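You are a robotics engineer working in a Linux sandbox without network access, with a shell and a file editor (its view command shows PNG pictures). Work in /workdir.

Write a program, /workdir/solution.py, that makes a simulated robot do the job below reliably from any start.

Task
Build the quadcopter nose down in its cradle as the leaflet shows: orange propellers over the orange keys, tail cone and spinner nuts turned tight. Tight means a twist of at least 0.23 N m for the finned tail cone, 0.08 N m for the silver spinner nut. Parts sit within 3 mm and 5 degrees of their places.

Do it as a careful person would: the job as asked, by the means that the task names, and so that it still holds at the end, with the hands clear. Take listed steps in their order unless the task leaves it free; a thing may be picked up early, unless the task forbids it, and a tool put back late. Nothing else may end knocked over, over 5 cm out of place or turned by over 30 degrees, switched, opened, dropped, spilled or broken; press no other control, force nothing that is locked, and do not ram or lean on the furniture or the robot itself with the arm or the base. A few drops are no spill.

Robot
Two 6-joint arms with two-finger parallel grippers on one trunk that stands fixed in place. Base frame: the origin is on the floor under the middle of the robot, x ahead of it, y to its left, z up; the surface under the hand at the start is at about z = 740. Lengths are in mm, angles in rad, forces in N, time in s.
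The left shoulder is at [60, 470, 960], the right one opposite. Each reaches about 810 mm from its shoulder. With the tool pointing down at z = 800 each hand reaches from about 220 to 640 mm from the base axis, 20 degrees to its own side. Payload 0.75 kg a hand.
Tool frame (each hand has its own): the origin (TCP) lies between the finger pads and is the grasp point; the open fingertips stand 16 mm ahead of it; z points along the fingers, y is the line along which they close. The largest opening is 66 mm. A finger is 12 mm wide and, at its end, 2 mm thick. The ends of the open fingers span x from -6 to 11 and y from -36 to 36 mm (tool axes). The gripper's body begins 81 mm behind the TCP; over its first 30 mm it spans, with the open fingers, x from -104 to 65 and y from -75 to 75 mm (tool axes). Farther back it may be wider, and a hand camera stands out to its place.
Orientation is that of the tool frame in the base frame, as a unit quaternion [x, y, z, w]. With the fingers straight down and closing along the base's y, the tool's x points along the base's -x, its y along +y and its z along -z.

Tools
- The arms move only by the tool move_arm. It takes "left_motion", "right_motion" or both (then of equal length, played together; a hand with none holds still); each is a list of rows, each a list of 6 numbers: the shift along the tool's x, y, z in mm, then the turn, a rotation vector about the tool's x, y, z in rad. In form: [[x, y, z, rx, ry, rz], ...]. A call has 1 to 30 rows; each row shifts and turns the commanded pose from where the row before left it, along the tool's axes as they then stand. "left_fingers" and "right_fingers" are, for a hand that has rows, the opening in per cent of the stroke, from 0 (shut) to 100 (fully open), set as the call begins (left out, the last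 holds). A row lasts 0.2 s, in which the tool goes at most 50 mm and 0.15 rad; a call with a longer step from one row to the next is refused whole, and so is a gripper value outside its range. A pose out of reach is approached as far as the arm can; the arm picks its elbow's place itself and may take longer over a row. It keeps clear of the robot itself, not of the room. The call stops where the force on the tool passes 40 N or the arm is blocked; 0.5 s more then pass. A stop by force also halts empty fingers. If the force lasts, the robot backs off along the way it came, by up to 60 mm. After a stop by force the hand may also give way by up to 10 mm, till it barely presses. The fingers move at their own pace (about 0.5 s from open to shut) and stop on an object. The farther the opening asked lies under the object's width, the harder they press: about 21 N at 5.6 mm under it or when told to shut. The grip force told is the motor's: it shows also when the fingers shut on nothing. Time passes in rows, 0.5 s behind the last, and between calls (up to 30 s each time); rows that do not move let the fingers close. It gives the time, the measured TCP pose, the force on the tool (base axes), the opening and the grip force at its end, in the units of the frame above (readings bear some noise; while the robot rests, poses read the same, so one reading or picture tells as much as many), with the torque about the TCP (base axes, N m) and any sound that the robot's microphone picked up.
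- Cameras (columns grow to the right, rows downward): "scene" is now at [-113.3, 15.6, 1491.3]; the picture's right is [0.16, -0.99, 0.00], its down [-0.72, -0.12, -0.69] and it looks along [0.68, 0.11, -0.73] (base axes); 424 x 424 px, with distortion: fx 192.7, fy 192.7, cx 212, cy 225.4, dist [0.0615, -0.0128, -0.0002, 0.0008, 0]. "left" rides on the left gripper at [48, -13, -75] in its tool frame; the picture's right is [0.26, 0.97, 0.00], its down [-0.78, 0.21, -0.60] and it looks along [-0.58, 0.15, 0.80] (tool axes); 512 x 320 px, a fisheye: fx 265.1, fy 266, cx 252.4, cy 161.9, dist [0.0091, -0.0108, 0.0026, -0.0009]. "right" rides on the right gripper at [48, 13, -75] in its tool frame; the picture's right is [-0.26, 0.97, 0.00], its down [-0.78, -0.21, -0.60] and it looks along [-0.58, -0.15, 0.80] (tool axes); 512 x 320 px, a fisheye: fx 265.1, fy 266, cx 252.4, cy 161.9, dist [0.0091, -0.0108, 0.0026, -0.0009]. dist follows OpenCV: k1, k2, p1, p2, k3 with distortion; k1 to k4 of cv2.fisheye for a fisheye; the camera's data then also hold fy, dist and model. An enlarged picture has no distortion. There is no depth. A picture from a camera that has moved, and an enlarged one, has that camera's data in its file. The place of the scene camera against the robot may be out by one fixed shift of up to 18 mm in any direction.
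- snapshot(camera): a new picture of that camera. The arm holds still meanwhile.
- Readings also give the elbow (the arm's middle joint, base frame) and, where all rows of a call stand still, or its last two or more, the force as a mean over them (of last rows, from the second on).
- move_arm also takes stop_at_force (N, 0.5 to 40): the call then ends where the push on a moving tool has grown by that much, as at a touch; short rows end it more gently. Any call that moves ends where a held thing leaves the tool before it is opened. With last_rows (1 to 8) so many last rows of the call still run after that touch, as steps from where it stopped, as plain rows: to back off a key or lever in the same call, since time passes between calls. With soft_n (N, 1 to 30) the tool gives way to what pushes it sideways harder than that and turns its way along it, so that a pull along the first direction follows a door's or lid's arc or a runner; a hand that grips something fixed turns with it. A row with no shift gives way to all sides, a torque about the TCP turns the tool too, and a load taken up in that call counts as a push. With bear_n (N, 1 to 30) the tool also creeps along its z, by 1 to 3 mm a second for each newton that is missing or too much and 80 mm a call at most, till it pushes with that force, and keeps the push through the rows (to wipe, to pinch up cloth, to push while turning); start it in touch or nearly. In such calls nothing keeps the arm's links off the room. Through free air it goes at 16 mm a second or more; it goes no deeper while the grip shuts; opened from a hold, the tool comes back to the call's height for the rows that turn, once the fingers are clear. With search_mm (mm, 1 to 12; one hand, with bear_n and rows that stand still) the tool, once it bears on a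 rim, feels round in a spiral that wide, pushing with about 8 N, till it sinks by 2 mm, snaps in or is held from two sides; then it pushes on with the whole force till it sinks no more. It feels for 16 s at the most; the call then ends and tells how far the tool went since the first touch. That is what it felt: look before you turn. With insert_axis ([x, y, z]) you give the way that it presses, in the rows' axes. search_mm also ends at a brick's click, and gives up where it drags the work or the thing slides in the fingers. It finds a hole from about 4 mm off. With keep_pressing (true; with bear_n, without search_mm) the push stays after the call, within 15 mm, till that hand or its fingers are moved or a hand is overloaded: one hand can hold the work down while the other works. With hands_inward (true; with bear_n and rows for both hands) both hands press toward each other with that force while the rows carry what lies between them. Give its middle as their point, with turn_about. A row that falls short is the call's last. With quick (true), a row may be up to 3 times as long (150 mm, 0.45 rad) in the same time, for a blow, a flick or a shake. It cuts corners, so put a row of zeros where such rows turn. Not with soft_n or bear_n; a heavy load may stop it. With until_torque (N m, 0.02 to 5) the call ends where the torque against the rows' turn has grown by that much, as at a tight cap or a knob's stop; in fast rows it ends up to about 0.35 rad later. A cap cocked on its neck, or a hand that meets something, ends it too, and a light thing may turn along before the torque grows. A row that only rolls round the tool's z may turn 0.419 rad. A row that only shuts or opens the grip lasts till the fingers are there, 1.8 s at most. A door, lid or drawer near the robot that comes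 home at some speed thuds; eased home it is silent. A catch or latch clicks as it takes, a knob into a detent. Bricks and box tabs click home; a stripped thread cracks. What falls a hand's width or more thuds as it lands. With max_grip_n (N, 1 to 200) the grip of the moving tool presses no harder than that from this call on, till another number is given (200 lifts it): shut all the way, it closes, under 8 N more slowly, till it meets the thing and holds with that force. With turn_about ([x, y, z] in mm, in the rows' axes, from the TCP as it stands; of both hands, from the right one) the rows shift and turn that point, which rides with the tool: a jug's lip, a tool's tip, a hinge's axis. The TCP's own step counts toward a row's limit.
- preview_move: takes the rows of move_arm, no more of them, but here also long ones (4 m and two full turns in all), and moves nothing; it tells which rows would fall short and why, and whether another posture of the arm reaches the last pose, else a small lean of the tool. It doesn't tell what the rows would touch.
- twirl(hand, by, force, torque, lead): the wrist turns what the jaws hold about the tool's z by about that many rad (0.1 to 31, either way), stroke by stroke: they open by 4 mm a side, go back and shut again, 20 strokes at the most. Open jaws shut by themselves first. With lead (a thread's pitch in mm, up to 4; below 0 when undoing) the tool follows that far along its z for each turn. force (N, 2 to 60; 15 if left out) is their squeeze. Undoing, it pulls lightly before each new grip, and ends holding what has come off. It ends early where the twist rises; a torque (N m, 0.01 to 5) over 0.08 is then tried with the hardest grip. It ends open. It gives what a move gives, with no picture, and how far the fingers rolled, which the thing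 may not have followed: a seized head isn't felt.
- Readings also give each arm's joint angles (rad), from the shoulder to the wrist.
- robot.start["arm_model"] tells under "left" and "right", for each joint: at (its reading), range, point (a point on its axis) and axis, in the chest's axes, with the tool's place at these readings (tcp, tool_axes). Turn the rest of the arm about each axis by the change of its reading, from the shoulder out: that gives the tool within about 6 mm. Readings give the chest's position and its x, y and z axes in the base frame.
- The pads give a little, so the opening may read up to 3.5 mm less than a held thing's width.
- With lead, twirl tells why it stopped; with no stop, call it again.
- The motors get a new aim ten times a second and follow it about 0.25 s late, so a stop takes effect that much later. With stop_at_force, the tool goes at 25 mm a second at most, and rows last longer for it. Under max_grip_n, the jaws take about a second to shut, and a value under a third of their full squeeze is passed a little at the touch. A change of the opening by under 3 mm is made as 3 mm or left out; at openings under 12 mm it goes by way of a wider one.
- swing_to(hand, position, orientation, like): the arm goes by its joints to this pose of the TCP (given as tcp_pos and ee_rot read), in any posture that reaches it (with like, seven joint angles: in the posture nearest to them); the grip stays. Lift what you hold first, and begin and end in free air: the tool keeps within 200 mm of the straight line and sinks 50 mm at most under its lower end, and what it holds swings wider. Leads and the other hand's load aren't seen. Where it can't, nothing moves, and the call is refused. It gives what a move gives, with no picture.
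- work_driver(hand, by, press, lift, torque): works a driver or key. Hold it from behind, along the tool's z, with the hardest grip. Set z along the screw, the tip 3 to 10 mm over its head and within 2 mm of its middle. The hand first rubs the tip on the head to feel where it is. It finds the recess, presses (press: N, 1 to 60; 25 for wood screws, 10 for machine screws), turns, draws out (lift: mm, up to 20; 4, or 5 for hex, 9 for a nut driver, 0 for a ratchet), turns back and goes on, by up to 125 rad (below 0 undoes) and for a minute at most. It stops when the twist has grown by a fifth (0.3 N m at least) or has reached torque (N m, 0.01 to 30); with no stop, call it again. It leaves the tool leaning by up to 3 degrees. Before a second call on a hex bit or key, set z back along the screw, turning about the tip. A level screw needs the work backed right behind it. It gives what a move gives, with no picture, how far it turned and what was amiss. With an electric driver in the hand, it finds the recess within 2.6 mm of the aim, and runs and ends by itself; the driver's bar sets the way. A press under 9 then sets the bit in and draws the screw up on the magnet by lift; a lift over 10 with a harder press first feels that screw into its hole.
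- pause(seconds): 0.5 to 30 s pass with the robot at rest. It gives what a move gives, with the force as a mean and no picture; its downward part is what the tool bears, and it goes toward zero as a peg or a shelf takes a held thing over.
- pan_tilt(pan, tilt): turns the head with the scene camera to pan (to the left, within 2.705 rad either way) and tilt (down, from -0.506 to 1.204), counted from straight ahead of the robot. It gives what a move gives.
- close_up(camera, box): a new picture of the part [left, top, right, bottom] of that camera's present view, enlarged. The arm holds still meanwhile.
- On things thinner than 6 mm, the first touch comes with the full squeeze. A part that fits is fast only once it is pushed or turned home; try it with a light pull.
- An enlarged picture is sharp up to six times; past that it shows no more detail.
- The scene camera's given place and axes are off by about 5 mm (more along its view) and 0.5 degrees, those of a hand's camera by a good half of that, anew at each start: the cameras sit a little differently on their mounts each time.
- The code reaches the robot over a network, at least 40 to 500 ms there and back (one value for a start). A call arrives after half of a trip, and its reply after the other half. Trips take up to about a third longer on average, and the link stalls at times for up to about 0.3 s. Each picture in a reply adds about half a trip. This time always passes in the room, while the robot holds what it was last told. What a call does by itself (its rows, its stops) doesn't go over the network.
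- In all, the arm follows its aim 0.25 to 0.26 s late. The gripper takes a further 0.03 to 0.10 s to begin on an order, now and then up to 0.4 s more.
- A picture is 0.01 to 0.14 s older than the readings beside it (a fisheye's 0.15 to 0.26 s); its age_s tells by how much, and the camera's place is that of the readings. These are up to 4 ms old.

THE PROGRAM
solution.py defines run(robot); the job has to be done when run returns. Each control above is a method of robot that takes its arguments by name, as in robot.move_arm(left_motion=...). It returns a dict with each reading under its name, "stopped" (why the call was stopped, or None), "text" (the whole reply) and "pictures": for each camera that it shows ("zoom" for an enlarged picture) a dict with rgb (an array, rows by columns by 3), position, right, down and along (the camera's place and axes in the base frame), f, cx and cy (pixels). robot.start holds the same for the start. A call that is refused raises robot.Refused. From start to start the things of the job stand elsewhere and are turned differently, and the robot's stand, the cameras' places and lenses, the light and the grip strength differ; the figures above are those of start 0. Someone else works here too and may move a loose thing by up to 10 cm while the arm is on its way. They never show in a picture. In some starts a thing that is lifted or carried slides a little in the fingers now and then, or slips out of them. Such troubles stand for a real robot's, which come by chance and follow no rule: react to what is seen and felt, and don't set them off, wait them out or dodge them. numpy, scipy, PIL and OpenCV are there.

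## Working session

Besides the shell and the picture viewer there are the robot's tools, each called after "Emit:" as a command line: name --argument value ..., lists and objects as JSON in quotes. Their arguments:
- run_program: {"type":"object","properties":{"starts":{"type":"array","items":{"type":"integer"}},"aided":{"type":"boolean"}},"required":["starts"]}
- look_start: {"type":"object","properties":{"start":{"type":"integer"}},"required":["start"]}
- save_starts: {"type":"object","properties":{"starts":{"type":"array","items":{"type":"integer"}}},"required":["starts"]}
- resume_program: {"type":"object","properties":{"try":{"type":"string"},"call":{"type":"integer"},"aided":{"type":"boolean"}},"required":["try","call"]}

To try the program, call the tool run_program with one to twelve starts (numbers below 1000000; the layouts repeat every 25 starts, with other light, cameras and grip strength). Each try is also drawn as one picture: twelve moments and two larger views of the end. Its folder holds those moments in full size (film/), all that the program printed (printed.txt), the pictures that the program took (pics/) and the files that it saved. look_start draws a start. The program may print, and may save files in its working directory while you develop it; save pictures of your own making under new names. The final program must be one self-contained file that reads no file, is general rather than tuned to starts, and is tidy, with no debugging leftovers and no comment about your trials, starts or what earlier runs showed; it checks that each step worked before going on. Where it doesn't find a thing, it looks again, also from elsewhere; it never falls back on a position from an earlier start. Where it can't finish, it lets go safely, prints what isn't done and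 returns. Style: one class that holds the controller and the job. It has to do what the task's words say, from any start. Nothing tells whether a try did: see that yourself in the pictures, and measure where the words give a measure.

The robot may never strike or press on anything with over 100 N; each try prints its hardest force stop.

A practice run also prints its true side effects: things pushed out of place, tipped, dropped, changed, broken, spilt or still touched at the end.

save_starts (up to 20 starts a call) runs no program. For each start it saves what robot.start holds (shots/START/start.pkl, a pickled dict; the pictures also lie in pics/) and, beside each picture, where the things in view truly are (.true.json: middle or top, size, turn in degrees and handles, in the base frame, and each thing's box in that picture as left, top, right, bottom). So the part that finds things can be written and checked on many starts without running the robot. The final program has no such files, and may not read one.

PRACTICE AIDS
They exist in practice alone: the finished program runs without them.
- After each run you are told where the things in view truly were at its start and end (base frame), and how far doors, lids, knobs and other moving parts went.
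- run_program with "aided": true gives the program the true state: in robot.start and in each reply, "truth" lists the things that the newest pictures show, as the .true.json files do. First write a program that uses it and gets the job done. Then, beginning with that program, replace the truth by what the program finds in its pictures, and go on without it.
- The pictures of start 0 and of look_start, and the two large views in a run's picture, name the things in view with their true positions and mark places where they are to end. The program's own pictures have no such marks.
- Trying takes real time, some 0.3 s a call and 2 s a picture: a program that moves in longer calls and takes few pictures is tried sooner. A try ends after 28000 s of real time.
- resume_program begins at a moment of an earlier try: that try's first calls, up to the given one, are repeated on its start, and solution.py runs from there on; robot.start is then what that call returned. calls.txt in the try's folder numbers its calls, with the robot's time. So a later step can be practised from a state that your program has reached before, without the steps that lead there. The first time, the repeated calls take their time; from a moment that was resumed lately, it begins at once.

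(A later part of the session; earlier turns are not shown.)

```bash
cd /workdir; cat src/h_plan.py src/j_build.py
```

```text
    # ---- planning grasps

    @staticmethod
    def pivoting(kind, grasps, poses):
        """A cost for the torque about the closing line that the part's weight has at these poses of it."""
        lever = np.cross(grasps[..., :3, 1], KINDS[kind].weight - apply(grasps, (PAD_X, 0, 10)))
        return np.abs((lever * poses[..., 2, :3]).sum(-1)) / 25

    def hold_costs(self, arm, tools, widths, rise, obstacles, fine=5):
        """What it costs to close or open the fingers at these poses, to back off from them and to rise by `rise`.

        The `fine` is added where room or reach barely suffice."""
        heights = np.linspace(rise, 0, int(np.ceil(rise / 20)), endpoint=False)
        stations = inverse(arm.hand, np.array([*(tools @ shift(0, 0, -back) for back in (0, 20, 45)),
                                               *(shift(0, 0, height) @ tools for height in heights)]))
        strains, widths = self.strain(arm, stations, GIVE), np.broadcast_to(widths, len(tools))
        barely = np.isinf(self.strain(arm, stations)).any(0)
        cost = 0.6 * strains[0] + 0.4 * strains.max(0) + np.interp(tools[:, 2, 2], (-1, 0, 1), (0, 0.6, 3.5))
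        cost[np.abs(stations - stations[0]).max((0, 2)) > 1.2] = np.inf
        needs = (0.5, 3, 6, *(0.5 + heights / 15).clip(0, 4))
        for width, (q, needed) in itertools.product(np.unique(widths), zip(stations, needs)):
            i = np.flatnonzero(np.isfinite(cost) & (widths == width))
            if len(i):
                spare = self.clearance(arm, q[i], obstacles, 7, min(width + SPARE, STROKE))
                cost[i] += np.where(spare > needed / 2 - 1, 1.5 * (1 - spare / 7) ** 2, np.inf)
                barely[i] |= spare < needed
        return cost + fine * barely

    def options(self, thing, poses, obstacles, rise=LIFT, fine=5):
        """The costs (arms, poses, turns, grasps of a sector) of holding the part at each of the poses."""
        grasps, poses = grasps_of(thing.kind), poses[:, None, None]
        tools = poses @ grasps.poses
        widths = np.broadcast_to(grasps.widths, tools.shape[:3]).ravel()
        costs = [self.hold_costs(arm, tools.reshape(-1, 4, 4), widths, rise, obstacles, fine) for arm in self.arms]
        return np.reshape(costs, (2, *tools.shape[:3])) + self.pivoting(thing.kind, grasps.poses, poses)

    def pick_costs(self, thing, obstacles=None, fine=5):
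        """The costs (arms, turns, grasps of a sector) of picking the part up."""
        obstacles = self.obstacles(but=[thing]) if obstacles is None else obstacles
        return self.options(thing, self.where(thing)[None], obstacles, fine=fine)[:, 0] + grasps_of(thing.kind).costs

    def seat_costs(self, thing, seat, later):
        """The costs (arms, grasps of a sector) of fitting the part, given what each way round costs later on."""
        part, costs = KINDS[thing.kind], grasps_of(thing.kind).costs
        poses = self.seat_pose(seat, part.drop) @ part.spins[:len(part.spins) // len(part.turns)]
        holds = self.options(thing, poses, self.obstacles(but=[thing]), part.stroke - part.drop + part.hover)
        return np.where(costs < LOOSE, (holds.min(2) + later[:len(poses), None]).min(1) + costs, np.inf)

    def free_places(self, thing, count, obstacles):
        """Poses in which the part would rest on the table or the tray, apart from all else and mostly between the arms,
        and their costs."""
        spots = self.ground(np.c_[self.rng.uniform(245, 600, 2000), self.rng.normal(0, 220, 2000)])
        part, reach = KINDS[thing.kind], thing.shape.radius
        around = np.vstack([obstacles[:, 0], self.obstacles(but=[thing])[:, 0]])
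        around = around[around[:, 2] > TABLE + TRAY[2] + 3]
        level = np.all([self.ground(spots + aside)[:, 2] == spots[:, 2] for aside in circle(reach + 6, 0, 8)], axis=0)
        apart = cdist(spots[:, :2], around[:, :2]).min(1)
        spots = spots[level & (apart > reach + 22) & self.on_table(spots, reach + 30)][:count]
        rests, i = np.array([resting(thing.kind, down) for down in part.rests]), self.rng.choice(len(part.stable), len(spots))
        return pose(rz(self.rng.uniform(0, 2 * np.pi, len(spots))), spots) @ rests[i], np.take(part.stable, i)

    def relay(self, thing, final, obstacles):
        """Places to put the part down in between, what the rest of the way costs from each, and what it costs from
        each grasp of each arm, given the `final` costs of these."""
        grasps = grasps_of(thing.kind)
        places, extra = self.free_places(thing, np.clip(25000 // grasps.poses[..., 0, 0].size, 40, 150), obstacles)
        holds = self.options(thing, places, obstacles).min(2)
        costs = np.minimum(final[::-1].min(1, keepdims=True) + 7, 25)
        for _ in range(2):
            onward = (holds + (np.minimum(final, costs) + grasps.costs)[:, None]).min((0, 2), initial=np.inf) + 2 + extra
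            costs = (holds + onward[:, None]).min(1, initial=np.inf)
        return SimpleNamespace(places=places, onward=onward, costs=costs)

    def best_place(self, arm, relay):
        """The cost and the pose of the best of the relay's places for the part, as the hand holds it."""
        thing, turns = arm.held, KINDS[arm.held.kind].turns
        poses = (relay.places[:, None] @ turns).reshape(-1, 4, 4)
        costs = (self.hold_costs(arm, poses @ inv(thing.pose), round(arm.grip_width), LIFT, self.obstacles(but=[thing]), 1)
                 + np.repeat(relay.onward, len(turns)))
        return (costs.min(), poses[costs.argmin()]) if len(poses) else (np.inf, None)

    def exchange(self, giver, thing, first, width, costs):
        """The best handover from the grasp `first` to a grasp of the other hand, given those grasps' costs.

        Gives its cost, the giver's posture, and the new grasp's turn and number."""
        taker, grasps, best = self.other(giver), grasps_of(thing.kind), SimpleNamespace(cost=np.inf)
        turns, numbers = np.indices(grasps.poses.shape[:2]).reshape(2, -1)
        cost = (costs[numbers] + grasps.costs[numbers] + 1.5 * (1 + grasps.poses[turns, numbers, :3, 2] @ first[:3, 2])
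                + self.rng.uniform(0, 0.4 * self.setbacks, len(numbers)))
        i = np.argsort(cost + self.rng.uniform(0, 0.7, len(cost)))[:min(np.isfinite(cost).sum(), 300)]
        hand = gather([(shape, first @ shift(0, 0, -back)) for back in (0, 25)
                       for shape in (fingers_shape(round(width)), fingers_shape(round(min(width + SPARE, STROKE))),
                                     shape_of(palm_model, SIDE[giver.hand]))])
        for back, w in itertools.product((0, 25), np.unique(grasps.widths)):
            j = i[(grasps.widths[numbers[i]] == w) & np.isfinite(cost[i])]
            poses = grasps.poses[turns[j], numbers[j]] @ shift(0, 0, -back)
            spare = np.min([room(fingers_shape(round(opening)), poses, hand, 12) for opening in (w, min(w + SPARE, STROKE))]
                           + [room(shape_of(palm_model, SIDE[taker.hand]), poses, hand, 22) - 10], axis=0)
            cost[j] += np.where(spare > 4.5, (1 - spare / 12) ** 2, np.inf)
        i = i[np.argsort(cost[i])[:min(np.isfinite(cost[i]).sum(), 30)]]
        if not len(i):
            return best
        around, spots = self.obstacles(but=[thing]), self.rng.uniform((280, -170, 900), (480, 170, 1130), (5000, 3))
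        spots = spots[cdist(spots, around[around[:, 0, 2] > 800, 0]).min(1) > 90 + thing.shape.radius][:2500]
        places = pose(Rotation.random(len(spots), self.rng).as_matrix(), spots) @ pose(p=-thing.shape.middle)

        def costs_at(arm, grasp):
            q = inverse(arm.hand, np.array([places @ grasp, places @ grasp @ shift(0, 0, -70)]))
            return q.swapaxes(0, 1), np.where(np.abs(q[0] - q[1]).max(-1) < 0.9,
                                              self.strain(arm, q).max(0) + self.pivoting(thing.kind, grasp, places), np.inf)

        q1, cost1 = costs_at(giver, first)
        places, q1, cost1 = (a[np.isfinite(cost1)] for a in (places, q1, cost1 + 0.002 * (spots[:, 2] - 1000)))
        q2, cost2 = map(np.array, zip(*(costs_at(taker, grasps.poses[turns[k], numbers[k]]) for k in i)))
        total = cost[i, None] + cost1 + cost2
        k, p = np.unravel_index(np.argsort(total, axis=None)[:min(np.isfinite(total).sum(), 200)], total.shape)
        clear = np.min([self.clearance(arm, q[:, backed], around, 30, STROKE) for backed in (0, 1)
                        for arm, q in ((giver, q1[p]), (taker, q2[k, p]))], axis=0)
        for k, p in zip(k[clear >= 30][:15], p[clear >= 30]):
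            if all(self.clearance(arm, q, gather(self.bodies(self.other(arm), others[0])[2:]), 20, STROKE).min() >= 20
                   and self.apart(arm, q, others[:1], 2).all()
                   for arm, q, others in ((taker, q2[k, p], q1[p]), (giver, q1[p], q2[k, p]))):
                return SimpleNamespace(cost=total[k, p], posture=q1[p, 0], turn=turns[i[k]], number=numbers[i[k]])
        return best


    # ---- putting parts in place

    def base(self, seat):
        """The thing that bears the seat, or None while that is still to be fitted."""
        return seat.on.part if seat.on else self.cradle

    def seat_pose(self, seat, height=0.0):
        base = self.base(seat)
        return (self.where(base) if base else self.seat_pose(seat.on)) @ seat.pose @ shift(0, 0, height)

    def ideal_pose(self, seat):
        """Where the seat would be if no part had any play."""
        return (self.ideal_pose(seat.on) if seat.on else self.where(self.cradle)) @ seat.pose

    def standing(self, thing, seat):
        """How far the part's leading point is beside and above its place in the seat, and by how much the part leans."""
        D, lead = inv(self.seat_pose(seat)) @ self.where(thing), KINDS[thing.kind].lead
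        offset = apply(D, lead) - lead
        return SimpleNamespace(aside=offset[:2], off=np.hypot(*offset[:2]), height=offset[2], lean=np.arccos(min(D[2, 2], 1)))

    def tell(self, tag, thing, seat, arm=None):  # DEV
        D, s = inv(self.seat_pose(seat)) @ self.where(thing), self.standing(thing, seat)  # DEV
        self.say(tag, thing.kind, np.r_[s.aside, s.height], 'rot', 57.3 * rlog(D[:3, :3] @ rz(-np.round(np.arctan2(D[1, 0], D[0, 0]) / (np.pi / 2)) * np.pi / 2)), *([self.last[arm.hand + '_ft_force'], arm.opening] if arm else []))  # DEV

    def tool_for(self, arm, seat, height):
        return self.seat_pose(seat, height) @ inv(arm.held.pose)

    def best_spin(self, arm, seat, later):
        """What it costs to fit the part as the hand holds it, and which way round; a thread needs room for a first turn."""
        part = KINDS[seat.kind]
        costs = self.hold_costs(arm, self.seat_pose(seat, part.drop) @ part.spins @ inv(arm.held.pose), round(arm.grip_width),
                                part.stroke - part.drop + part.hover, self.obstacles(but=[arm.held]), 1)
        turning = sum(np.minimum(np.roll(costs, k), 6) / (k + 2) for k in range(1, 4 * bool(part.pitch)))
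        best = (costs + turning + later).argmin()
        return costs[best] + later[best], part.spins[best]

    def glance(self, thing, base, slack=None):
        """Looks at both from where the cameras are. Tells whether any of them found the first."""
        return any([self.look(camera, thing, base, slack=slack) for camera in (*(arm.camera for arm in self.arms), self.scene)])

    def shaken(self, thing):
        """A part of the craft, and those that bear it, may have moved within their play."""
        while thing is not None:
            self.loosen(thing, KINDS[thing.kind].play)
            thing = thing.parent

    def line_up(self, arm, seat):
        """Brings the held part above its seat, and the other hand's camera to watch."""
        thing, part, base = arm.held, KINDS[seat.kind], self.base(seat)
        self.reach(arm, self.tool_for(arm, seat, part.stroke + part.hover))
        seen = self.check_hold(arm)
        self.shaken(base)
        self.glance(base, thing)
        arm.way = [inverse(arm.hand, self.tool_for(arm, seat, height) @ shift(0, 0, -back))
                   for height in (part.stroke, part.drop - 8) for back in (0, 45)]
        if not (self.inspect(thing, [self.other(arm)], base, 0.3, part.lead, self.slip(arm)) or seen):
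            raise Setback(f"the {thing.kind} is not seen in the hand")
        if not thing.oriented:
            raise Setback(f"the {thing.kind} is not seen to be the right way round")
        self.tell('lined', thing, seat, arm)  # DEV

    def land(self, arm, seat, aside):
        """Comes down to just above the seat's mouth, anew till the part stops in line with it, but for `aside`."""
        thing, part = arm.held, KINDS[seat.kind]
        for attempt in range(4):
            self.slide(arm, self.tool_for(arm, seat, part.stroke + 12), 5)
            if attempt == 0:
                self.glance(thing, self.base(seat))
            self.slide(arm, self.seat_pose(seat) @ shift(*aside, part.stroke + 5) @ inv(thing.pose), 2.5)
            self.tell('   land', thing, seat, arm)  # DEV
            if np.linalg.norm(self.standing(thing, seat).aside - aside) < 0.6 + 0.1 * attempt:
                break

    def sink(self, arm, seat, height):
        """Lowers the held part towards a height above its seat, and looks where both are then, for they give way."""
        lead = KINDS[seat.kind].lead
        self.lower(arm, apply(arm.held.pose, lead), apply(self.seat_pose(seat, height), lead)[2])
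        self.check_grip(arm)
        self.shaken(self.base(seat))
        seen = self.glance(arm.held, self.base(seat), self.slip(arm))
        self.tell('sunk', arm.held, seat, arm)  # DEV
        return seen

    def enter(self, arm, seat):
        """Pecks at the seat's mouth till the part is seen to be in it."""
        thing, part = arm.held, KINDS[seat.kind]
        way_in = min(part.stroke - part.drop, 5)
        for attempt in range(10):
            self.land(arm, seat, self.rng.normal(size=2) * min(0.2 * attempt, 0.7))
            seen = self.sink(arm, seat, part.stroke - min(way_in + 2.5, 6))
            stand = self.standing(thing, seat)
            if seen and stand.height < part.stroke - way_in / 2 and stand.off < 2.5:
                return
            self.nudge(arm, 18 * Z, 4)
            self.shaken(self.base(seat))
            self.glance(thing, self.base(seat), self.slip(arm))
        raise Setback(f"the {thing.kind} does not go in")

    def push_in(self, arm, seat):
        """Takes a part that has entered as deep as the hand can go. Where it sticks, it is eased and lined up anew;
        once it is well in, it may also be left to slide."""
        thing, part = arm.held, KINDS[seat.kind]
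        heights = np.linspace(part.drop if part.pitch else 0, part.drop, 9)
        costs = self.hold_costs(arm, np.array([self.tool_for(arm, seat, height) for height in heights]),
                                round(arm.grip_width), 0, self.obstacles(but=[thing]), 0)
        goal = heights[(np.minimum(costs, 20 - heights / 4) + heights / 8).argmin()]
        for tried in range(4):
            if self.standing(thing, seat).height > goal + 0.7:
                self.sink(arm, seat, goal - 1)
            height = self.standing(thing, seat).height
            if height < max(goal + 3, part.drop + 1 + tried * (part.stroke - part.drop) / 5):
                return
            self.slide(arm, self.tool_for(arm, seat, min(height + 2, part.stroke - 2)), 2.5, free=False)
        raise Setback(f"the {thing.kind} jams")

    def take_seat(self, thing, seat):
        """From now on the part counts as one of the craft; it may have slid down as far as it goes."""
        part, stand = KINDS[seat.kind], self.standing(thing, seat)
        fall = np.clip(stand.height - part.drop * bool(part.pitch), 0, part.stroke)
        keyless = len(part.spins) > 4
        heading = gap(self.seat_pose(seat), self.where(thing))[5] * keyless
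        self.reset(thing, self.base(seat), seat.pose @ pose(rz(heading), (0, 0, stand.height - fall)),
                   spread((0.3, 0.3, 0.7), (1, 1, 1 + 9 * keyless)))
        seat.part, seat.turned, seat.slack, thing.fitted = thing, -heading, spread((0.5, 0.5, 2 + fall / 2), 2), True

    def unseat(self, seat, seen=True):
        """The seat's part counts as a loose one again."""
        thing, seat.part, seat.done = seat.part, None, False
        thing.fitted = False
        if seen:
            self.attach(thing, None)
        else:
            self.forget(thing)

    def fit(self, thing, seat):
        arm = self.fetch(thing, seat)
        self.line_up(arm, seat)
        self.enter(arm, seat)
        self.push_in(arm, seat)
        if KINDS[seat.kind].pitch:
            self.first_turn(arm, seat)
        self.let_go(arm)
        self.take_seat(thing, seat)
        self.back_off(arm)
        arm.way = []

    def gauge(self, seat, within=0.5):
        """Measures how the part stands in its seat. One that is not in it counts as loose again, unless its thread holds it."""
        thing, part, base = seat.part, KINDS[seat.kind], self.base(seat)
        held = part.pitch and seat.turned > 1 and self.setbacks < 4
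        self.shaken(thing)
        self.loosen(thing, spread((0.2, 0.2, 1.5), 1))
        for slack, rise in [(seat.slack, 0)] * 2 if held else ((seat.slack, 0), (spread(7, 15), 0), (spread(7, 15), part.stroke)):
            thing.pose = thing.pose @ shift(0, 0, rise)
            if found := self.inspect(thing, self.arms, base, within, part.top, slack, dip=0.8 if thing.kind == "pack" else 0.35):
                break
            thing.pose = thing.pose @ shift(0, 0, -rise)
        stand = self.standing(thing, seat)
        self.tell(f'gauge {found}', thing, seat)  # DEV
        if found is None and not held:
            raise Setback(f"the {thing.kind} cannot be seen in its seat")
        if not held and (not found or stand.off > 3 or stand.height > part.stroke):
            self.unseat(seat, found)
            raise Setback(f"the {thing.kind} is not in its seat")
        return stand

    def press(self, seat):
        """Pushes the part home with the shut fingertips, if a hand gets at it."""
        thing, top = seat.part, np.array(KINDS[seat.kind].top)
        tools, above = self.seat_pose(seat) @ pokes(top), self.standing(thing, seat).height
        obstacles = self.obstacles(but=[thing], ghosts=[(thing.shape, self.seat_pose(seat, -2))])
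        costs = np.array([self.hold_costs(arm, tools, -SPARE, above + 20, obstacles, 1) for arm in self.arms])
        if np.isinf(costs.min()):
            return
        side, i = np.unravel_index((costs + self.rng.uniform(0, 0.5, costs.shape)).argmin(), costs.shape)
        arm, spot = self.arms[side], apply(self.seat_pose(seat), top)
        self.set_fingers(arm, 0)
        self.reach(arm, shift(0, 0, above + 20) @ tools[i])
        self.slide(arm, shift(0, 0, above + 5) @ tools[i], 4)
        self.lower(arm, apply(inv(tools[i]), spot), spot[2] - 3, 9)
        self.slide(arm, shift(0, 0, above + 20) @ tools[i])
        self.take_seat(thing, seat)

    def secure(self, seat):
        """Sees to it that the part is home. One that stays well out of its seat is to be taken out and fitted anew."""
        for tried in range(5):
            stand = self.gauge(seat)
            if stand.height < min(1.2 + 0.3 * tried, 2.4) and stand.lean < 0.07:
                return
            if tried < 4 and (tried or stand.height > 2):
                self.press(seat)
        if stand.height > 4 and np.isfinite(self.pick_costs(seat.part).min()):
            self.unseat(seat)
        raise Setback(f"the {seat.kind} does not go home")
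```

```bash
cd /workdir; cat src/k_screw.py src/l_job.py
```

```text
    # ---- turning

    def swing(self, arm, T, track, start, end, wait=0, drift=0 * Z, **options):
        """Swings the tool round the axis of T from one heading of a track to another, after `wait` rows for the fingers."""
        shares = np.r_[np.zeros(wait), eased(np.linalg.norm(gap(track(start), track(end))[3:]) / 0.12)]
        tools = pose(p=np.outer(shares, drift)) @ T @ track(start + (end - start) * shares)
        path = inverse(arm.hand, tools @ inv(arm.pose))
        if (np.isinf(self.strain(arm, path, GIVE + 0.03)).any()
                or np.abs(np.diff(path, axis=0, prepend=[self.joints(arm)])).max() > 1):
            raise Setback(f"the {arm.hand} arm does not reach")
        return self.follow(arm, path, **options)

    @staticmethod
    def thread_left(seat):
        """By how much the part has yet to be turned till it is home."""
        return 2 * np.pi * KINDS[seat.kind].drop / KINDS[seat.kind].pitch - seat.turned

    def first_turn(self, arm, seat):
        """Starts the held part on its thread."""
        self.park(self.other(arm))
        T, headings = self.seat_pose(seat), np.arange(0, -0.75, -0.1)
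        grasp = inv(T) @ self.where(arm)
        costs = self.hold_costs(arm, T @ pose(rz(headings)) @ grasp, round(arm.grip_width), 0, self.obstacles(but=[arm.held]))
        end = headings[np.isfinite(np.maximum.accumulate(costs[1:])).sum()]
        self.swing(arm, T @ shift(0, 0, end * KINDS[seat.kind].pitch / (2 * np.pi) - 0.7), about_z(grasp), 0, end, free=False)

    def twist_cone(self, seat):
        """Grips the cone between its fins and turns it on. Tells whether it stayed behind the hand, as a tight one does."""
        thing, grasps, lead = seat.part, grasps_of("cone"), KINDS["cone"].pitch / (2 * np.pi)
        left = max(self.thread_left(seat), 0)
        angles = np.arange(0, left + 0.45, 0.13)[:16]
        holds = self.options(thing, self.where(thing) @ pose(rz(-angles)), self.obstacles(but=[thing]), 0, 15)
        costs = np.maximum.accumulate(holds, axis=1) + np.where(grasps.costs < LOOSE, grasps.costs, np.inf)
        worth = (5 * angles - 20 * (angles < 0.2))[:, None, None] - costs - self.rng.uniform(0, 0.3 * self.setbacks, costs.shape)
        if np.isinf(worth.max()):
            raise Setback("no hand can turn the cone")
        side, last, turn, number = np.unravel_index(worth.argmax(), worth.shape)
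        arm, angle, behind = self.arms[side], 0, 0
        self.park(self.other(arm))
        self.grip(arm, thing, turn, number)
        self.shaken(thing)
        self.look(arm.camera, thing, self.base(seat))
        T, before = self.seat_pose(seat), self.where(thing)
        grasp = inv(T) @ self.where(arm)
        while angle < angles[last] and behind < 0.06:
            by = min(max(left - 0.17 - angle, 0.05), angles[last] - angle + 0.01)
            self.swing(arm, T @ shift(0, 0, -lead * min(angle + by, left)), about_z(grasp), -angle, -angle - by, free=False)
            angle += by
            thing.pose = thing.pose @ pose(rz(-by), (0, 0, -lead * by))
            self.loosen(thing, spread(0.3, (0.3, 0.3, 2 + 10 * by)))
            self.shaken(self.base(seat))
            if not self.look(arm.camera, thing, slack=spread(1, (1, 1, 10))):
                break
            behind = wrap(angle + gap(before, self.where(thing))[5])
            self.say(f'   twist {57.3 * angle:.1f} behind {57.3 * behind:.1f}', self.last[arm.hand + '_wrist_torque'], arm.opening)  # DEV
        self.set_fingers(arm, STROKE)
        self.back_off(arm)
        return behind >= 0.06

    def screw_cone(self, seat):
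        """Turns the cone till it stops, and sees that it is down and has come to the end of its thread."""
        stopped = False
        for tried in range(10):
            height = self.gauge(seat, 0.3).height
            seat.turned = -gap(self.seat_pose(seat), self.where(seat.part))[5]
            if stopped and height < 2 and self.thread_left(seat) < 0.1 * tried:
                return
            if height > KINDS["cone"].drop + 2:
                self.press(seat)
            else:
                stopped = self.twist_cone(seat)
        raise Setback("the cone does not get tight")

    def ease(self, arm, tools, obstacles):
        """How well, from 0 to 1, the arm can take its open fingers through each of these successive poses."""
        q = inverse(arm.hand, tools)
        eases = (np.isfinite(self.strain(arm, q)) * (np.abs(np.gradient(q, axis=0)).max(1) < 0.25)
                 * np.interp(q[:, 2] - arm.errors[2] - STRETCHED, (0, 0.01, 0.12, 0.3), (0, 0.15, 0.6, 1)))
        spare = self.clearance(arm, q[eases > 0], obstacles, 8, NUT_OPENING)
        eases[eases > 0] *= np.interp(spare, (1, 3, 8), (0, 0.15, 1)) ** (1 + 0.2 * self.setbacks)
        return eases

    def best_arc(self, seat, but=(), ghosts=()):
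        """The hand, the track and the range of headings that turn a nut best in one stroke, what that is worth,
        and a heading in that range at which the hand can come and go."""
        T, best, pace = self.seat_pose(seat, 1), SimpleNamespace(worth=0), np.radians(2.5)
        obstacles = self.obstacles(but=[*but, *(each.part for each in self.seats if each.on is seat.on)], ghosts=ghosts)
        lengths = np.arange(64)
        runs = (np.arange(144)[:, None] + lengths) % 144

        @functools.cache
        def all_round(side, tilt, roll):
            return self.ease(self.arms[side], T @ nut_grasps(pace * np.arange(144), tilt, roll), obstacles)

        for (tilt, rock, roll), (side, arm) in itertools.product(NUT_HOLDS, enumerate(self.arms)):
            if (rock or roll) and best.worth > 0.3:
                break
            turns = pace * lengths + np.radians(2 * roll) * np.cos(np.radians(tilt))
            gains = (np.maximum(turns - NUT_SLACK, turns / 20) * (1 - abs(tilt) / 190) * (1 - abs(rock) / 70 - roll / 30)
                     * self.rng.uniform(0.9 ** self.setbacks, 1) * (lengths > 1))
            last, middle, first = eases = [all_round(side, tilt + k * rock, -k * roll) for k in (-1, 0, 1)]
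            hopes = gains * np.min([np.minimum.accumulate(np.max(eases, 0)[runs], 1), last[runs[:, 0 * lengths]],
                                    middle[runs[:, lengths // 2]], first[runs]], axis=0)
            for end, length in zip(*np.unravel_index(np.argsort(-hopes, axis=None)[:8], hopes.shape)):
                if hopes[end, length] <= best.worth:
                    break
                headings = pace * np.arange(end, end + length + 1)
                track = nut_track(headings[0], pace * length, tilt, rock, roll)
                worth = gains[length] * self.ease(arm, T @ track(headings), obstacles).min()
                backed = inverse(arm.hand, T @ track(headings) @ shift(0, 0, -28))
                spare, strain = self.clearance(arm, backed, obstacles, 14, NUT_OPENING), self.strain(arm, backed)
                merits = np.where(spare > 1, spare - 3 * strain, -np.inf)
                if worth > best.worth and np.isfinite(merits.max()):
                    best = SimpleNamespace(worth=worth, arm=arm, track=track, start=headings[-1], end=headings[0],
                                           gate=headings[merits.argmax()])
                    best.hold = tilt, rock, roll  # DEV
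        return best

    def spin_costs(self, thing, seat):
        """What each way round of the part costs later on: the cone's fins may leave little room at the farthest nut."""
        part = KINDS[seat.kind]
        if seat.kind != "cone":
            return np.zeros(len(part.spins))
        nut = max((each for each in self.seats if each.kind == "nut"), key=self.remoteness)
        poses = self.seat_pose(seat) @ part.spins[:len(part.spins) // len(part.turns)]
        costs = np.array([0.4 / max(self.best_arc(nut, [thing], [(thing.shape, T)]).worth, 0.03) for T in poses])
        self.say('spin costs', costs)  # DEV
        return np.tile(costs - costs.min(), len(part.turns))

    def nut_axis(self, seat):
        """Where the nut should stand by the count of its turns."""
        return self.seat_pose(seat, KINDS["nut"].pitch / (2 * np.pi) * max(self.thread_left(seat), 0))

    def wind_back(self, seat, arc, length):
        """Takes the open fingers back round the nut, to begin a stroke of at most that length; gives where it may end."""
        arm, nut, wing, headings = arc.arm, seat.part, self.base(seat), np.linspace(arc.end, arc.start, 30)
        elbows = inverse(arm.hand, self.nut_axis(seat) @ arc.track(headings))[:, 2] - arm.errors[2]
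        headings = headings[elbows > STRETCHED - 0.03]
        if len(headings) < 10:
            raise Setback(f"the {arm.hand} arm does not reach")
        start = min(headings[0] + length, headings[-1])
        self.swing(arm, self.nut_axis(seat), arc.track, arc.heading, start, 2, opening=NUT_OPENING)
        arc.heading = start
        if len(arc.rises) % 3 == 0:
            self.reset(nut, wing, inv(self.where(wing)) @ self.nut_axis(seat), spread((0.2, 0.2, 0.7), (1, 1, 0.1)))
            self.shaken(wing)
            if [self.look(arm.camera, each) for each in (wing, nut)] == [False, False]:
                raise Setback("the nut is not seen on its motor")
        self.settle(arm, self.nut_axis(seat) @ arc.track(start), (PAD_X, 0, 13), 1.6)
        return headings[0]

    def stroke(self, seat, arc, length, opening=0, marks=1):
        """Makes one stroke with the fingers shut, or with that opening; it also draws the craft to the middle of its play.

        Gives the twist about the nut's axis that the wrist feels at so many marks on the way."""
        arm, end = arc.arm, self.wind_back(seat, arc, length)
        T, before, twists = self.nut_axis(seat), self.where(arm), []
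        drift = (np.clip((self.ideal_pose(seat) - self.seat_pose(seat))[:3, 3] / 2, -1.5, 1.5) - 0.5 * Z) / marks
        for k, mark in enumerate(np.linspace(arc.heading, end, marks + 1)[1:]):
            reply = self.swing(arm, pose(p=k * drift - 0.7 * Z) @ T, arc.track, arc.heading, mark, 3 * (k == 0), drift,
                               opening=opening, free=False)
            arc.heading, lever = mark, (self.where(arm) - T)[:3, 3] / 1000
            twists.append((reply[arm.hand + "_wrist_torque"] + np.cross(lever, reply[arm.hand + "_ft_force"]))[2])
            self.say(f'   {"stroke" if marks == 1 else "mark"} {57.3 * self.thread_left(seat):.0f}', (self.where(arm) - T @ arc.track(mark))[:3, 3], arm.opening, reply[arm.hand + '_wrist_torque'], self.spied('nut', self.middle(seat.part)), f'twist {twists[-1]:.2f}', reply[arm.hand + '_ft_force'])  # DEV
        arc.rises.append((self.where(arm) - T @ arc.track(end))[2, 3])
        if min(arc.rises[-2:]) > 6:
            raise Setback(f"the {arm.hand} hand is kept from the nut")
        if not opening:
            if not 11.5 < arm.opening < 18:
                raise Setback("the fingers missed the nut")
            turn = np.angle(complex(*before[:2, 1]) / complex(*self.where(arm)[:2, 1]))
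            seat.turned += max(turn - NUT_SLACK / 2 * (turn < 0.4), 0.05)
        return twists

    def feel_nut(self, seat, arc):
        """The twist that the nut takes. The fingers slide round a tight one, and it bears most before they pass a corner;
        strokes with open fingers show what the joints' friction adds to the reading."""
        idle = np.mean([self.stroke(seat, arc, 0.9, NUT_OPENING, 4) for _ in range(2)], axis=0)
        twists = np.mean([self.stroke(seat, arc, 0.9, 0, 4) for _ in range(3)], axis=0) - idle
        self.say('feel', twists, 'idle', idle)  # DEV
        return twists.max()

    def twist_nut(self, seat):
        """Runs the nut down its thread and on, by a turn at most. Tells whether it was felt to be tight."""
        arc = self.best_arc(seat)
        if not arc.worth:
            raise Setback("no hand can turn the nut")
        arm, arc.heading, arc.rises = arc.arm, arc.gate, [0] * 3
        self.say('arc', arm.hand, arc.hold, np.degrees([arc.start, arc.end, arc.gate]), np.degrees(seat.turned), arc.worth)  # DEV
        self.park(self.other(arm))
        self.reach(arm, self.nut_axis(seat) @ arc.track(arc.gate) @ shift(0, 0, -28), NUT_OPENING)
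        self.look(arm.camera, self.base(seat), seat.part)
        self.slide(arm, self.nut_axis(seat) @ arc.track(arc.gate))
        goal, twists, felt, tight = min(self.thread_left(seat), 0) - 2 * np.pi, [], 0, False
        while not tight and self.thread_left(seat) > goal:
            twists += self.stroke(seat, arc, max(self.thread_left(seat) - 1, 0.9))
            self.setbacks *= len(twists) != 8
            harder = min(twists[-2:]) > np.median(twists) + 0.06
            if len(twists) > felt + 3 and self.thread_left(seat) < (5 * np.pi if harder else -0.3):
                felt, tight = len(twists), self.feel_nut(seat, arc) >= NUT_TWIST
        self.swing(arm, self.nut_axis(seat), arc.track, arc.heading, arc.gate, 2, opening=NUT_OPENING)
        self.back_off(arm, 28)
        return tight

    def screw_nut(self, seat):
        """Turns the nut till it is seen to be down and felt to be tight, or has stayed behind the fingers for three turns.

        Its height keeps the count of its turns right."""
        part, tight = KINDS["nut"], False
        for _ in range(10):
            height = self.gauge(seat, 0.25).height
            if height < 1.5 and (tight or self.thread_left(seat) < -6 * np.pi):
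                return
            seen = 2 * np.pi * (part.drop + 0.4 - height) / part.pitch
            seat.turned = np.clip(seat.turned, seen - 2 * np.pi, np.inf if height < 1.5 else seen + np.pi)
            tight = self.twist_nut(seat)
        raise Setback("the nut does not get tight")

    def spied(self, *details):   # DEV
        pass   # DEV

    # ---- the job

    def add_seat(self, kind, on, T):
        self.seats.append(SimpleNamespace(number=len(self.seats), kind=kind, on=on, pose=T, part=None, done=False))
        return self.seats[-1]

    def lay_out(self):
        """The seats of all parts, each on the one that bears it. The fuselage's keys lie along its x."""
        body = self.add_seat("fuselage", None, shift(0, 0, 184.3))
        for k in range(4):
            wing = self.add_seat("wing", body, pose(rz(k * np.pi / 2)) @ shift(105.1, 0, 0))
            self.add_seat("white propeller" if k % 2 else "orange propeller", wing, shift(0, 0, 18.1))
            self.add_seat("nut", wing, shift(0, 0, 24.9))
        for kind, z in (("pack", -70), ("controller", -8), ("cone", 0)):
            self.add_seat(kind, body, shift(0, 0, z))

    def remoteness(self, seat):
        return min(np.linalg.norm(self.seat_pose(seat)[:3, 3] - shoulder(hand)) for hand in HANDS)

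    def next_seat(self):
        """In the leaflet's order; within a step the farthest first, while nothing stands before it."""
        return min((seat for seat in self.seats if not seat.done), default=None,
                   key=lambda seat: (STEPS[seat.kind], seat.part is None, -self.remoteness(seat)))

    def ghost(self, seat):
        return shape_of(*KINDS[seat.kind].model), self.seat_pose(seat)

    def prospects(self, thing, *seats):
        """The obstacles among which the part will lie when its step has come and those seats are taken, too."""
        step_number = STEPS[thing.kind]
        return self.obstacles(but=[thing, *(each for each in self.lying() if STEPS[each.kind] < step_number)],
                              ghosts=[self.ghost(seat) for seat in self.seats
                                      if seat.part is None and (STEPS[seat.kind] < step_number or seat in seats)])

    def choose(self, seat):
        """The part for the seat: the one in hand, else the one that the growing craft would bar most."""
        parts = [thing for thing in self.named(seat.kind) if not thing.fitted]
        if not parts:
            raise Setback(f"no {seat.kind} is found")
        for thing in filter(self.holder, parts):
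            return thing
        costs = np.array([self.pick_costs(thing, fine=0).min() for thing in parts])
        if np.isinf(costs.min()):
            return self.uncover(parts, seat)
        if seat.kind == "wing":
            wings = [each for each in self.seats if each.kind == "wing"]
            later = np.array([self.pick_costs(thing, self.prospects(thing, *wings)).min() for thing in parts])
            costs -= 2 * (later - costs.clip(0, 20)).clip(0, 5)
        return parts[(costs + self.rng.uniform(0, 0.1 + 1.5 * self.setbacks, len(parts))).argmin()]

    def uncover(self, parts, seat):
        """Moves away a neighbour that keeps the hands from one of the parts, and gives that part."""
        for thing, neighbour in sorted(itertools.product(parts, self.lying()),
                                       key=lambda pair: np.linalg.norm(self.middle(pair[0]) - self.middle(pair[1])))[:10]:
            if (neighbour is not thing and np.isfinite(self.pick_costs(neighbour).min())
                    and np.isfinite(self.pick_costs(thing, self.obstacles(but=[thing, neighbour])).min())):
                self.move_aside(neighbour, self.prospects(neighbour, seat))
                return thing
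        return self.rng.choice(parts)

    def clear_site(self, seat, chosen):
        """Moves away the parts that lie in the seat's way, or that no hand would get at under the craft."""
        shape, T = self.ghost(seat)
        for thing in self.lying():
            if thing is not chosen and thing.moves < 3:
                obstacles = self.prospects(thing, seat)
                later = self.pick_costs(thing, obstacles).min()
                in_way = room(shape, T[None], gather([(thing.shape, self.where(thing))]), 8)[0] < 8
                if in_way or later > 4 and later > self.pick_costs(thing, fine=0).min() + 2.5:
                    thing.moves += 1
                    self.move_aside(thing, obstacles)

    def install(self, seat):
        for arm in self.arms:
            if arm.held and (arm.held.kind != seat.kind or seat.part):
                self.move_aside(arm.held, self.prospects(arm.held, seat))
        if seat.part is None:
            thing = self.choose(seat)
            if STEPS[seat.kind] <= STEPS["wing"] and not self.holder(thing):
                self.clear_site(seat, thing)
            self.fit(thing, seat)
        {"cone": self.screw_cone, "nut": self.screw_nut}.get(seat.kind, self.secure)(seat)
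        seat.done = True

    def forget(self, thing):
        """Gives a part up for lost; it will be sought, first where it was."""
        self.hint = self.middle(thing)
        self.attach(thing, None)
        self.things.remove(thing)

    def note_loss(self, arm):
        """The hand has lost its part. If that was over its seat, it may be in it."""
        thing, seat = arm.held, self.next_seat()
        arm.held = None
        if seat and seat.kind == thing.kind and seat.part is None:
            stand = self.standing(thing, seat)
            if stand.off < 8 and stand.height < KINDS[seat.kind].stroke + KINDS[seat.kind].hover + 10:
                return self.take_seat(thing, seat)
        self.forget(thing)

    def withdraw(self, arm):
        """Takes the hand out of whatever it was doing."""
        arm.way = []
        for _ in range(3 if arm.held else 1):
            if arm.held and arm.opening < arm.grip_width - 3:
                self.note_loss(arm)
            if arm.held is None and arm.squeeze > 5:
                self.set_fingers(arm, min(arm.opening + SPARE, STROKE))
            if self.clearance(arm, self.joints(arm)[None], self.obstacles(arm), 8, arm.opening, self.load(arm)) < 8:
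                with contextlib.suppress(Setback):
                    self.lift(arm) if arm.held else self.back_off(arm, 30)

    def recover(self):
        """After a setback: clears the hands, and makes sure anew of where everything is."""
        arms = sorted(self.arms, key=lambda arm: arm.held is not None)
        for arm in arms:
            self.withdraw(arm)
        for arm in arms:
            if arm.held is None:
                self.park(arm)
            elif self.check_hold(arm) is False and not self.look(arm.camera, arm.held, slack=9 * self.slip(arm)):
                if not self.look(self.scene, arm.held, slack=9 * self.slip(arm)) and arm.grip_width < 6:
                    self.note_loss(arm)
        for thing in self.lying():
            if self.look(self.scene, thing, slack=spread(3, 6)) is False:
                thing.sure = False
        if any(map(self.missing, PARTS)):
            self.scan_table()
        self.take_stock()

    def look_over(self):
        """Sees that the cone and the nuts, which hold all else, are still down; those that are not are to be done again."""
        for arm in self.arms:
            self.park(arm)
        for seat in self.seats:
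            if KINDS[seat.kind].pitch:
                self.shaken(seat.part)
                if self.look(self.scene, seat.part) is False:
                    seat.done = self.gauge(seat).height < 2.5

    def attempt(self, task):
        """Does a task, anew after setbacks."""
        self.setbacks = 0
        while self.setbacks < 10 and self.patience:
            try:
                if self.setbacks and self.seats:
                    self.recover()
                return task()
            except Exception as error:
                print(f"Setback: {error}.")
                self.troubled(error)  # DEV
                self.setbacks, self.patience = self.setbacks + 1, self.patience - 1
        raise Setback("too many setbacks")

    def troubled(self, error):   # DEV
        pass   # DEV

    def advance(self):
        if seat := self.next_seat():
            self.say('SEAT', seat.number, seat.kind, self.seat_pose(seat)[:3, 3])  # DEV
            self.install(seat)
        if self.next_seat() is None:
            self.look_over()

    def leave(self):
        """Puts down what the hands hold, and takes them clear."""
        for _, arm in itertools.product(range(3), self.arms):
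                self.withdraw(arm)
                if arm.held:
                    self.move_aside(arm.held, self.obstacles(but=[arm.held]))
                self.park(arm)

    def build(self):
        try:
            self.attempt(self.get_ready)
            self.lay_out()
            for _ in range(3 * len(self.seats)):
                if not all(seat.done for seat in self.seats):
                    self.attempt(self.advance)
        except Setback as error:
            print(f"Giving up: {error}.")
        self.leave()
        undone = [seat.kind for seat in self.seats if not seat.done] if self.seats else ["the whole craft"]
        print(f"Not done: {', '.join(undone)}." if undone else "The quadcopter is built.")


def run(robot):
    Builder(robot).build()
```

```bash
cd /workdir; grep -n "def label_test" -A32 src/d_vision.py; grep -n "oriented" src/*.py; cat src/f_see.py | sed -n 1,174p
```

```text
241:def label_test(picture, thing, T, others):
242-    """Whether the pack at T has its white label where it should; None if no end of it shows."""
243-    eye, top = inv(T)[:3, 3], KINDS[thing.kind].top[2]
244-    z = top * (eye[2] > top / 2)
245-    middle, rim = (colours_at(picture, apply(T, points), others) for points in
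246-                   (np.vstack([circle(r, z, 12) for r in (3, 6, 9)]), mirrored([(13, 0, z), (0, 13, z)], 0, 1)))
247-    if len(middle) < 15 or len(rim) < 4 or (eye[2] - z) * (1 if z else -1) < 0.25 * np.linalg.norm(eye - z * Z):
248-        return None
249-    white = (middle.min(1) > 0.7 * middle.max(1)) & (middle.min(1) > 1.25 * np.median(rim.min(1)))
250-    return (white.mean() > 0.7) == (z > 0)
251-
252-
253-# ---------------------------------------------------------------- finding things on the table
254-
255-def top_view(tiles, C, low, high, zoom):
256-    """Joins enlarged pictures of the camera at C into one that looks straight down from there on a part of the table,
257-    with `zoom` pixels to the millimetre."""
258-    def lens(f, centre):
259-        return np.array([[f, 0, centre[0]], [0, f, centre[1]], [0, 0, 1]])
260-
261-    cy, cx, f = zoom * (np.r_[high, TABLE] - C[:3, 3]) * (1, 1, -1)
262-    view = dict(f=f, cx=cx, cy=cy, position=C[:3, 3], right=-Y, down=-X, along=-Z)
263-    size, total, weights = tuple((zoom * np.subtract(high, low))[::-1].astype(int)), 0, 0
264-    for picture in tiles:
265-        H = (lens(f, (cx - 0.5, cy - 0.5)) @ told_pose(view)[:3, :3].T @ C[:3, :3]
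266-             @ np.linalg.inv(lens(picture.f, picture.centre)))
267-        ramp = np.minimum.outer(*(np.minimum(np.arange(n), np.arange(n)[::-1]) for n in picture.size[::-1])).clip(0, 12)
268-        weight = cv2.warpPerspective(ramp.astype(np.float32), H, size)[..., None] ** 2 + 1e-4
269-        total = total + weight * cv2.warpPerspective(picture.rgb, H, size, flags=cv2.INTER_CUBIC, borderMode=cv2.BORDER_REPLICATE)
270-        weights = weights + weight
271-    picture = make_picture(dict(view, rgb=total / weights))
272-    picture.covered, picture.known, picture.zoom = weights[..., 0] > 1, np.zeros(size[::-1], bool), zoom
273-    picture.grain = max(picture.grain, np.median([tile.grain for tile in tiles]))
src/e_estimate.py:51:                                         sure=False, doubts=0, oriented=KINDS[kind].flip is None, moves=0))
src/f_see.py:88:            self.say('   oriented', thing.kind, right)  # DEV
src/f_see.py:90:                thing.oriented = right
src/f_see.py:170:            if (fit and fit.surprise < 14 and fit.quality > 0.6 and thing.oriented
src/j_build.py:59:        if not thing.oriented:
    # ---- seeing

    def bodies(self, arm, q=None, opening=None):
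        """The (shape, pose) of the arm's fingers, palm, forearm and upper arm."""
        T, points, axes = chain(arm.hand, self.joints(arm) if q is None else q)
        return [(fingers_shape(round(max(arm.opening if opening is None else opening, 0))), T),
                (shape_of(palm_model, SIDE[arm.hand]), T),
                (shape_of(link_model, 290, 38), aim(points[2], points[3] - points[2], axes[1])),
                (shape_of(link_model, 330, 50), aim(points[1], points[2] - points[1], axes[1]))]

    def screens(self, camera, but=()):
        """The (shape, pose in the base frame, margin) of all that may hide something from the camera."""
        screens = [(thing.shape, self.where(thing), 0.3) for thing in self.things if thing not in but]
        screens.append((shape_of(stand_model), np.eye(4), 3.0))
        for arm in (arm for arm in self.arms if arm not in but):
            fingers, *rest = self.bodies(arm)
            screens += [(*fingers, 1.2)] + [(*body, 3.0) for body in rest if camera is not arm.camera]
        return screens

    def close_up(self, camera, corner, side):
        corner = np.clip(corner, 0, np.subtract(camera.lens["rgb"].shape[1::-1], side)).astype(int)
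        reply = self.robot.close_up(camera=camera.name, box=[*corner.tolist(), *(corner + side).tolist()])
        picture = make_picture(reply["pictures"]["zoom"])
        if camera.parent is not None:
            camera.parent.read = picture.told @ inv(camera.parent.mount)
        return picture

    def enlarge(self, camera, points, border=6):
        """An enlarged picture that holds the points, or None where they are out of view."""
        lens = camera.lens
        size = np.array(lens["rgb"].shape[1::-1])
        pixels = lens_pixels(lens, apply(inv(self.where(camera)), points))
        low, high = np.maximum(pixels.min(0) - border, 0), np.minimum(pixels.max(0) + border, size)
        if (high - low).min() < 2 * border:
            return None
        side = int(np.clip((high - low).max(), size[0] / 6, size[1]))
        return self.close_up(camera, (low + high - side) / 2, side)

    def visible(self, camera, points, but=()):
        """Which of the points the camera can see."""
        C, lens = self.where(camera), camera.lens
        pixels = lens_pixels(lens, apply(inv(C), points))
        seen = ((pixels > 0) & (pixels < lens["rgb"].shape[1::-1])).all(1)
        for shape, T, _ in self.screens(camera, but):
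            seen[seen] = ~hidden(apply(inv(T), points[seen]), apply(inv(T), C[:3, 3]), shape, -0.3)
        return seen

    def look(self, camera, *things, slack=None, least=0.45):
        """Fits each of the things to a new picture of it; the first may have moved by `slack`.

        Tells whether the first was found, or gives None if it could not be in view."""
        found = []
        for thing in things:
            points, fit = apply(self.where(thing), landmarks(thing.shape)), None
            points = points[self.visible(camera, points, [thing])]
            if len(points) >= 12:
                reach = 2.5 * np.sqrt(np.linalg.eigvalsh(self.doubt(camera, thing, thing.shape.middle))[-1]) + 2
                reach += 0 if slack is None else min(np.sqrt(np.trace(slack[:3, :3])), 12)
                picture = self.enlarge(camera, (points[:, None] + reach * np.r_[np.eye(3), -np.eye(3)]).reshape(-1, 3))
                fit = picture and self.measure(picture, camera, thing, slack, least)
            found.append(fit)
            slack = None
        return found[0]

    def measure(self, picture, camera, thing, slack, least):
        """Fits one thing to the picture and takes the result in. It also tries whether the thing has moved."""
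        expected, J = self.relation(camera, thing)
        cov, noise = J @ self.P @ J.T, fit_noise(picture, thing.shape, expected)
        to_camera = inv(self.where(camera))
        screens = [(shape, to_camera @ T, margin) for shape, T, margin in self.screens(camera, [thing])]
        fit = best_fit(picture, thing.shape, expected, cov + noise, screens, self.rng)
        if fit is None or fit.count < 25:
            return None
        if fit.quality < 0.8 and slack is not None:
            moved = best_fit(picture, thing.shape, expected, cov + noise + slack, screens, self.rng)
            if moved and moved.quality > fit.quality + 0.06 and moved.count > 0.6 * fit.count:
                fit = moved
        self.seen(picture, camera, thing, expected, fit)
        if fit.quality < least:
            return False
        off = gap(expected, fit.pose)
        fit.surprise = off @ np.linalg.solve(cov + noise, off)
        if fit.surprise > 25:
            self.loosen(thing, 4 * np.outer(off, off) + (0 if slack is None else slack))
        self.take_fit(camera, thing, fit.pose, fit, noise)
        if KINDS[thing.kind].flip is not None and not thing.fitted:
            right = (label_test if thing.kind == "pack" else key_test)(picture, thing, fit.pose, screens)
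            self.say('   oriented', thing.kind, right)  # DEV
            if right is not None:
                thing.oriented = right
                if not right:
                    self.flip(thing)
        return fit

    def flip(self, thing):
        """Takes a thing whose outline is much the same two ways round to lie the other way."""
        T, block = KINDS[thing.kind].flip, thing.block
        thing.pose, self.P[block] = thing.pose @ T, adjoint(inv(T)) @ self.P[block]
        self.P[:, block] = self.P[:, block] @ adjoint(inv(T)).T
        self.loosen(thing, spread(1.5, 3))

    def take_fit(self, camera, thing, T, fit, noise):
        soften = np.linalg.inv(np.eye(6) + fit.information @ noise)
        self.absorb(camera, thing, T, soften @ fit.information, soften @ fit.pull)

    def seen(self, *details):   # DEV
        pass   # DEV

    def viewpoints(self, arm, spot, targets, distance, count=2000):
        """Clear postures from which the camera looks at the spot: their costs, their eyes, and the least share that is
        in view of the targets, which are things or sets of points."""
        rays = unit(self.rng.normal(size=(count, 3)) * (1, 1, 0.8))
        rays[:, 2] = -np.abs(rays[:, 2])
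        ranges = distance * np.exp(self.rng.uniform(-0.2, 0.9, count))
        right = unit(np.cross(unit(spot - shoulder(arm.hand)) + 0.6 * self.rng.normal(size=(count, 3)) + Z, rays))
        eyes = spot - rays * ranges[:, None]
        cameras = pose(np.stack([right, np.cross(rays, right), rays], 2) @ rx(self.rng.uniform(-0.38, -0.15, count)), eyes)
        q = inverse(arm.hand, cameras @ inv(arm.mount))
        cost = self.strain(arm, q) + 2 * np.abs(np.log(ranges / distance)) + 0.35 * np.abs(q - self.joints(arm)).max(1)
        i = np.argsort(cost + self.rng.uniform(0, 1, count))[:min(np.isfinite(cost).sum(), 160)]
        margin = self.margin(arm) + 5
        i = i[self.clearance(arm, q[i], self.obstacles(arm), margin, STROKE) >= margin]
        i = i[self.apart(arm, q[i], [self.joints(self.other(arm)), *self.other(arm).way])]
        shares = []
        for target in targets:
            points, but = target, [arm]
            if isinstance(target, SimpleNamespace):
                points, but = apply(self.where(target), landmarks(target.shape)), [arm, target]
                for thing in self.things:
                    if thing is not target and thing.fitted:
                        points = points[distances(thing.shape, apply(inv(self.where(thing)), points), 1) > -0.3]
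                points = points[np.argsort(np.linalg.norm(points - spot, axis=1))[:60:3]]
            local = apply(inv(cameras[i]), points).reshape(-1, 3)
            pixels = lens_pixels(arm.camera.lens, local)
            seen = ((pixels > 0) & (pixels < arm.camera.lens["rgb"].shape[1::-1])).all(1)
            seen &= ~hidden(apply(arm.mount, local), arm.mount[:3, 3], fingers_shape(round(STROKE)), 2.0)
            sources, sinks = np.tile(points, (len(i), 1)), np.repeat(eyes[i], len(points), 0)
            for shape, T, _ in self.screens(arm.camera, but):
                seen &= ~hidden(apply(inv(T), sources), apply(inv(T), sinks), shape, -0.3)
            shares.append(seen.reshape(len(i), len(points)).sum(1) / max(len(points), 1))
        return q[i], cost[i], eyes[i], np.min(shares, axis=0)

    def watch(self, arms, spot, targets, distance, unlike=(), dip=0.55):
        """Brings a camera to see the targets at the spot, along a ray unlike the given ones. Gives its arm, or None."""
        choices = []
        for arm in arms:
            q, cost, eyes, shares = self.viewpoints(arm, spot, targets, distance)
            rays = unit(spot - eyes)
            cost += 1.5 * np.abs(rays[:, 2] + dip) - 2.5 * np.log(shares + 0.01)
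            for ray in unlike:
                cost += 3 * (rays @ ray) ** 4
            choices += [(cost[i], arm, q[i]) for i in np.argsort(cost)[:3] if shares[i] > 0.2]
        for _, arm, q in sorted(choices, key=lambda choice: choice[0]):
            if self.travel(arm, q, STROKE):
                return arm
        return None

    def inspect(self, thing, arms, base=None, within=1.0, point=None, slack=None, dip=0.55):
        """Looks at the thing from ever new sides, till a point of it is known that well, on its own or against
        `base`, and a view has borne out those before. Tells whether it was found; None if it never was in view."""
        point = thing.shape.middle if point is None else point
        things, rays, fits = [thing] + [base] * (base in self.things), [], []
        while len(rays) < 4 and fits.count(False) < 2:
            spot = apply(self.where(thing), point)
            arm = self.watch(arms, spot, things, 105 + min(thing.shape.radius, 70), rays, dip)
            if arm is None:
                break
            rays.append(unit(spot - self.where(arm.camera)[:3, 3]))
            fits.append(fit := self.look(arm.camera, *things, slack=slack))
            if (fit and fit.surprise < 14 and fit.quality > 0.6 and thing.oriented
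                    and np.linalg.eigvalsh(self.doubt(base or arm, thing, point))[-1] < within ** 2):
                break
        return any(fits) if any(fits) or False in fits else None
```

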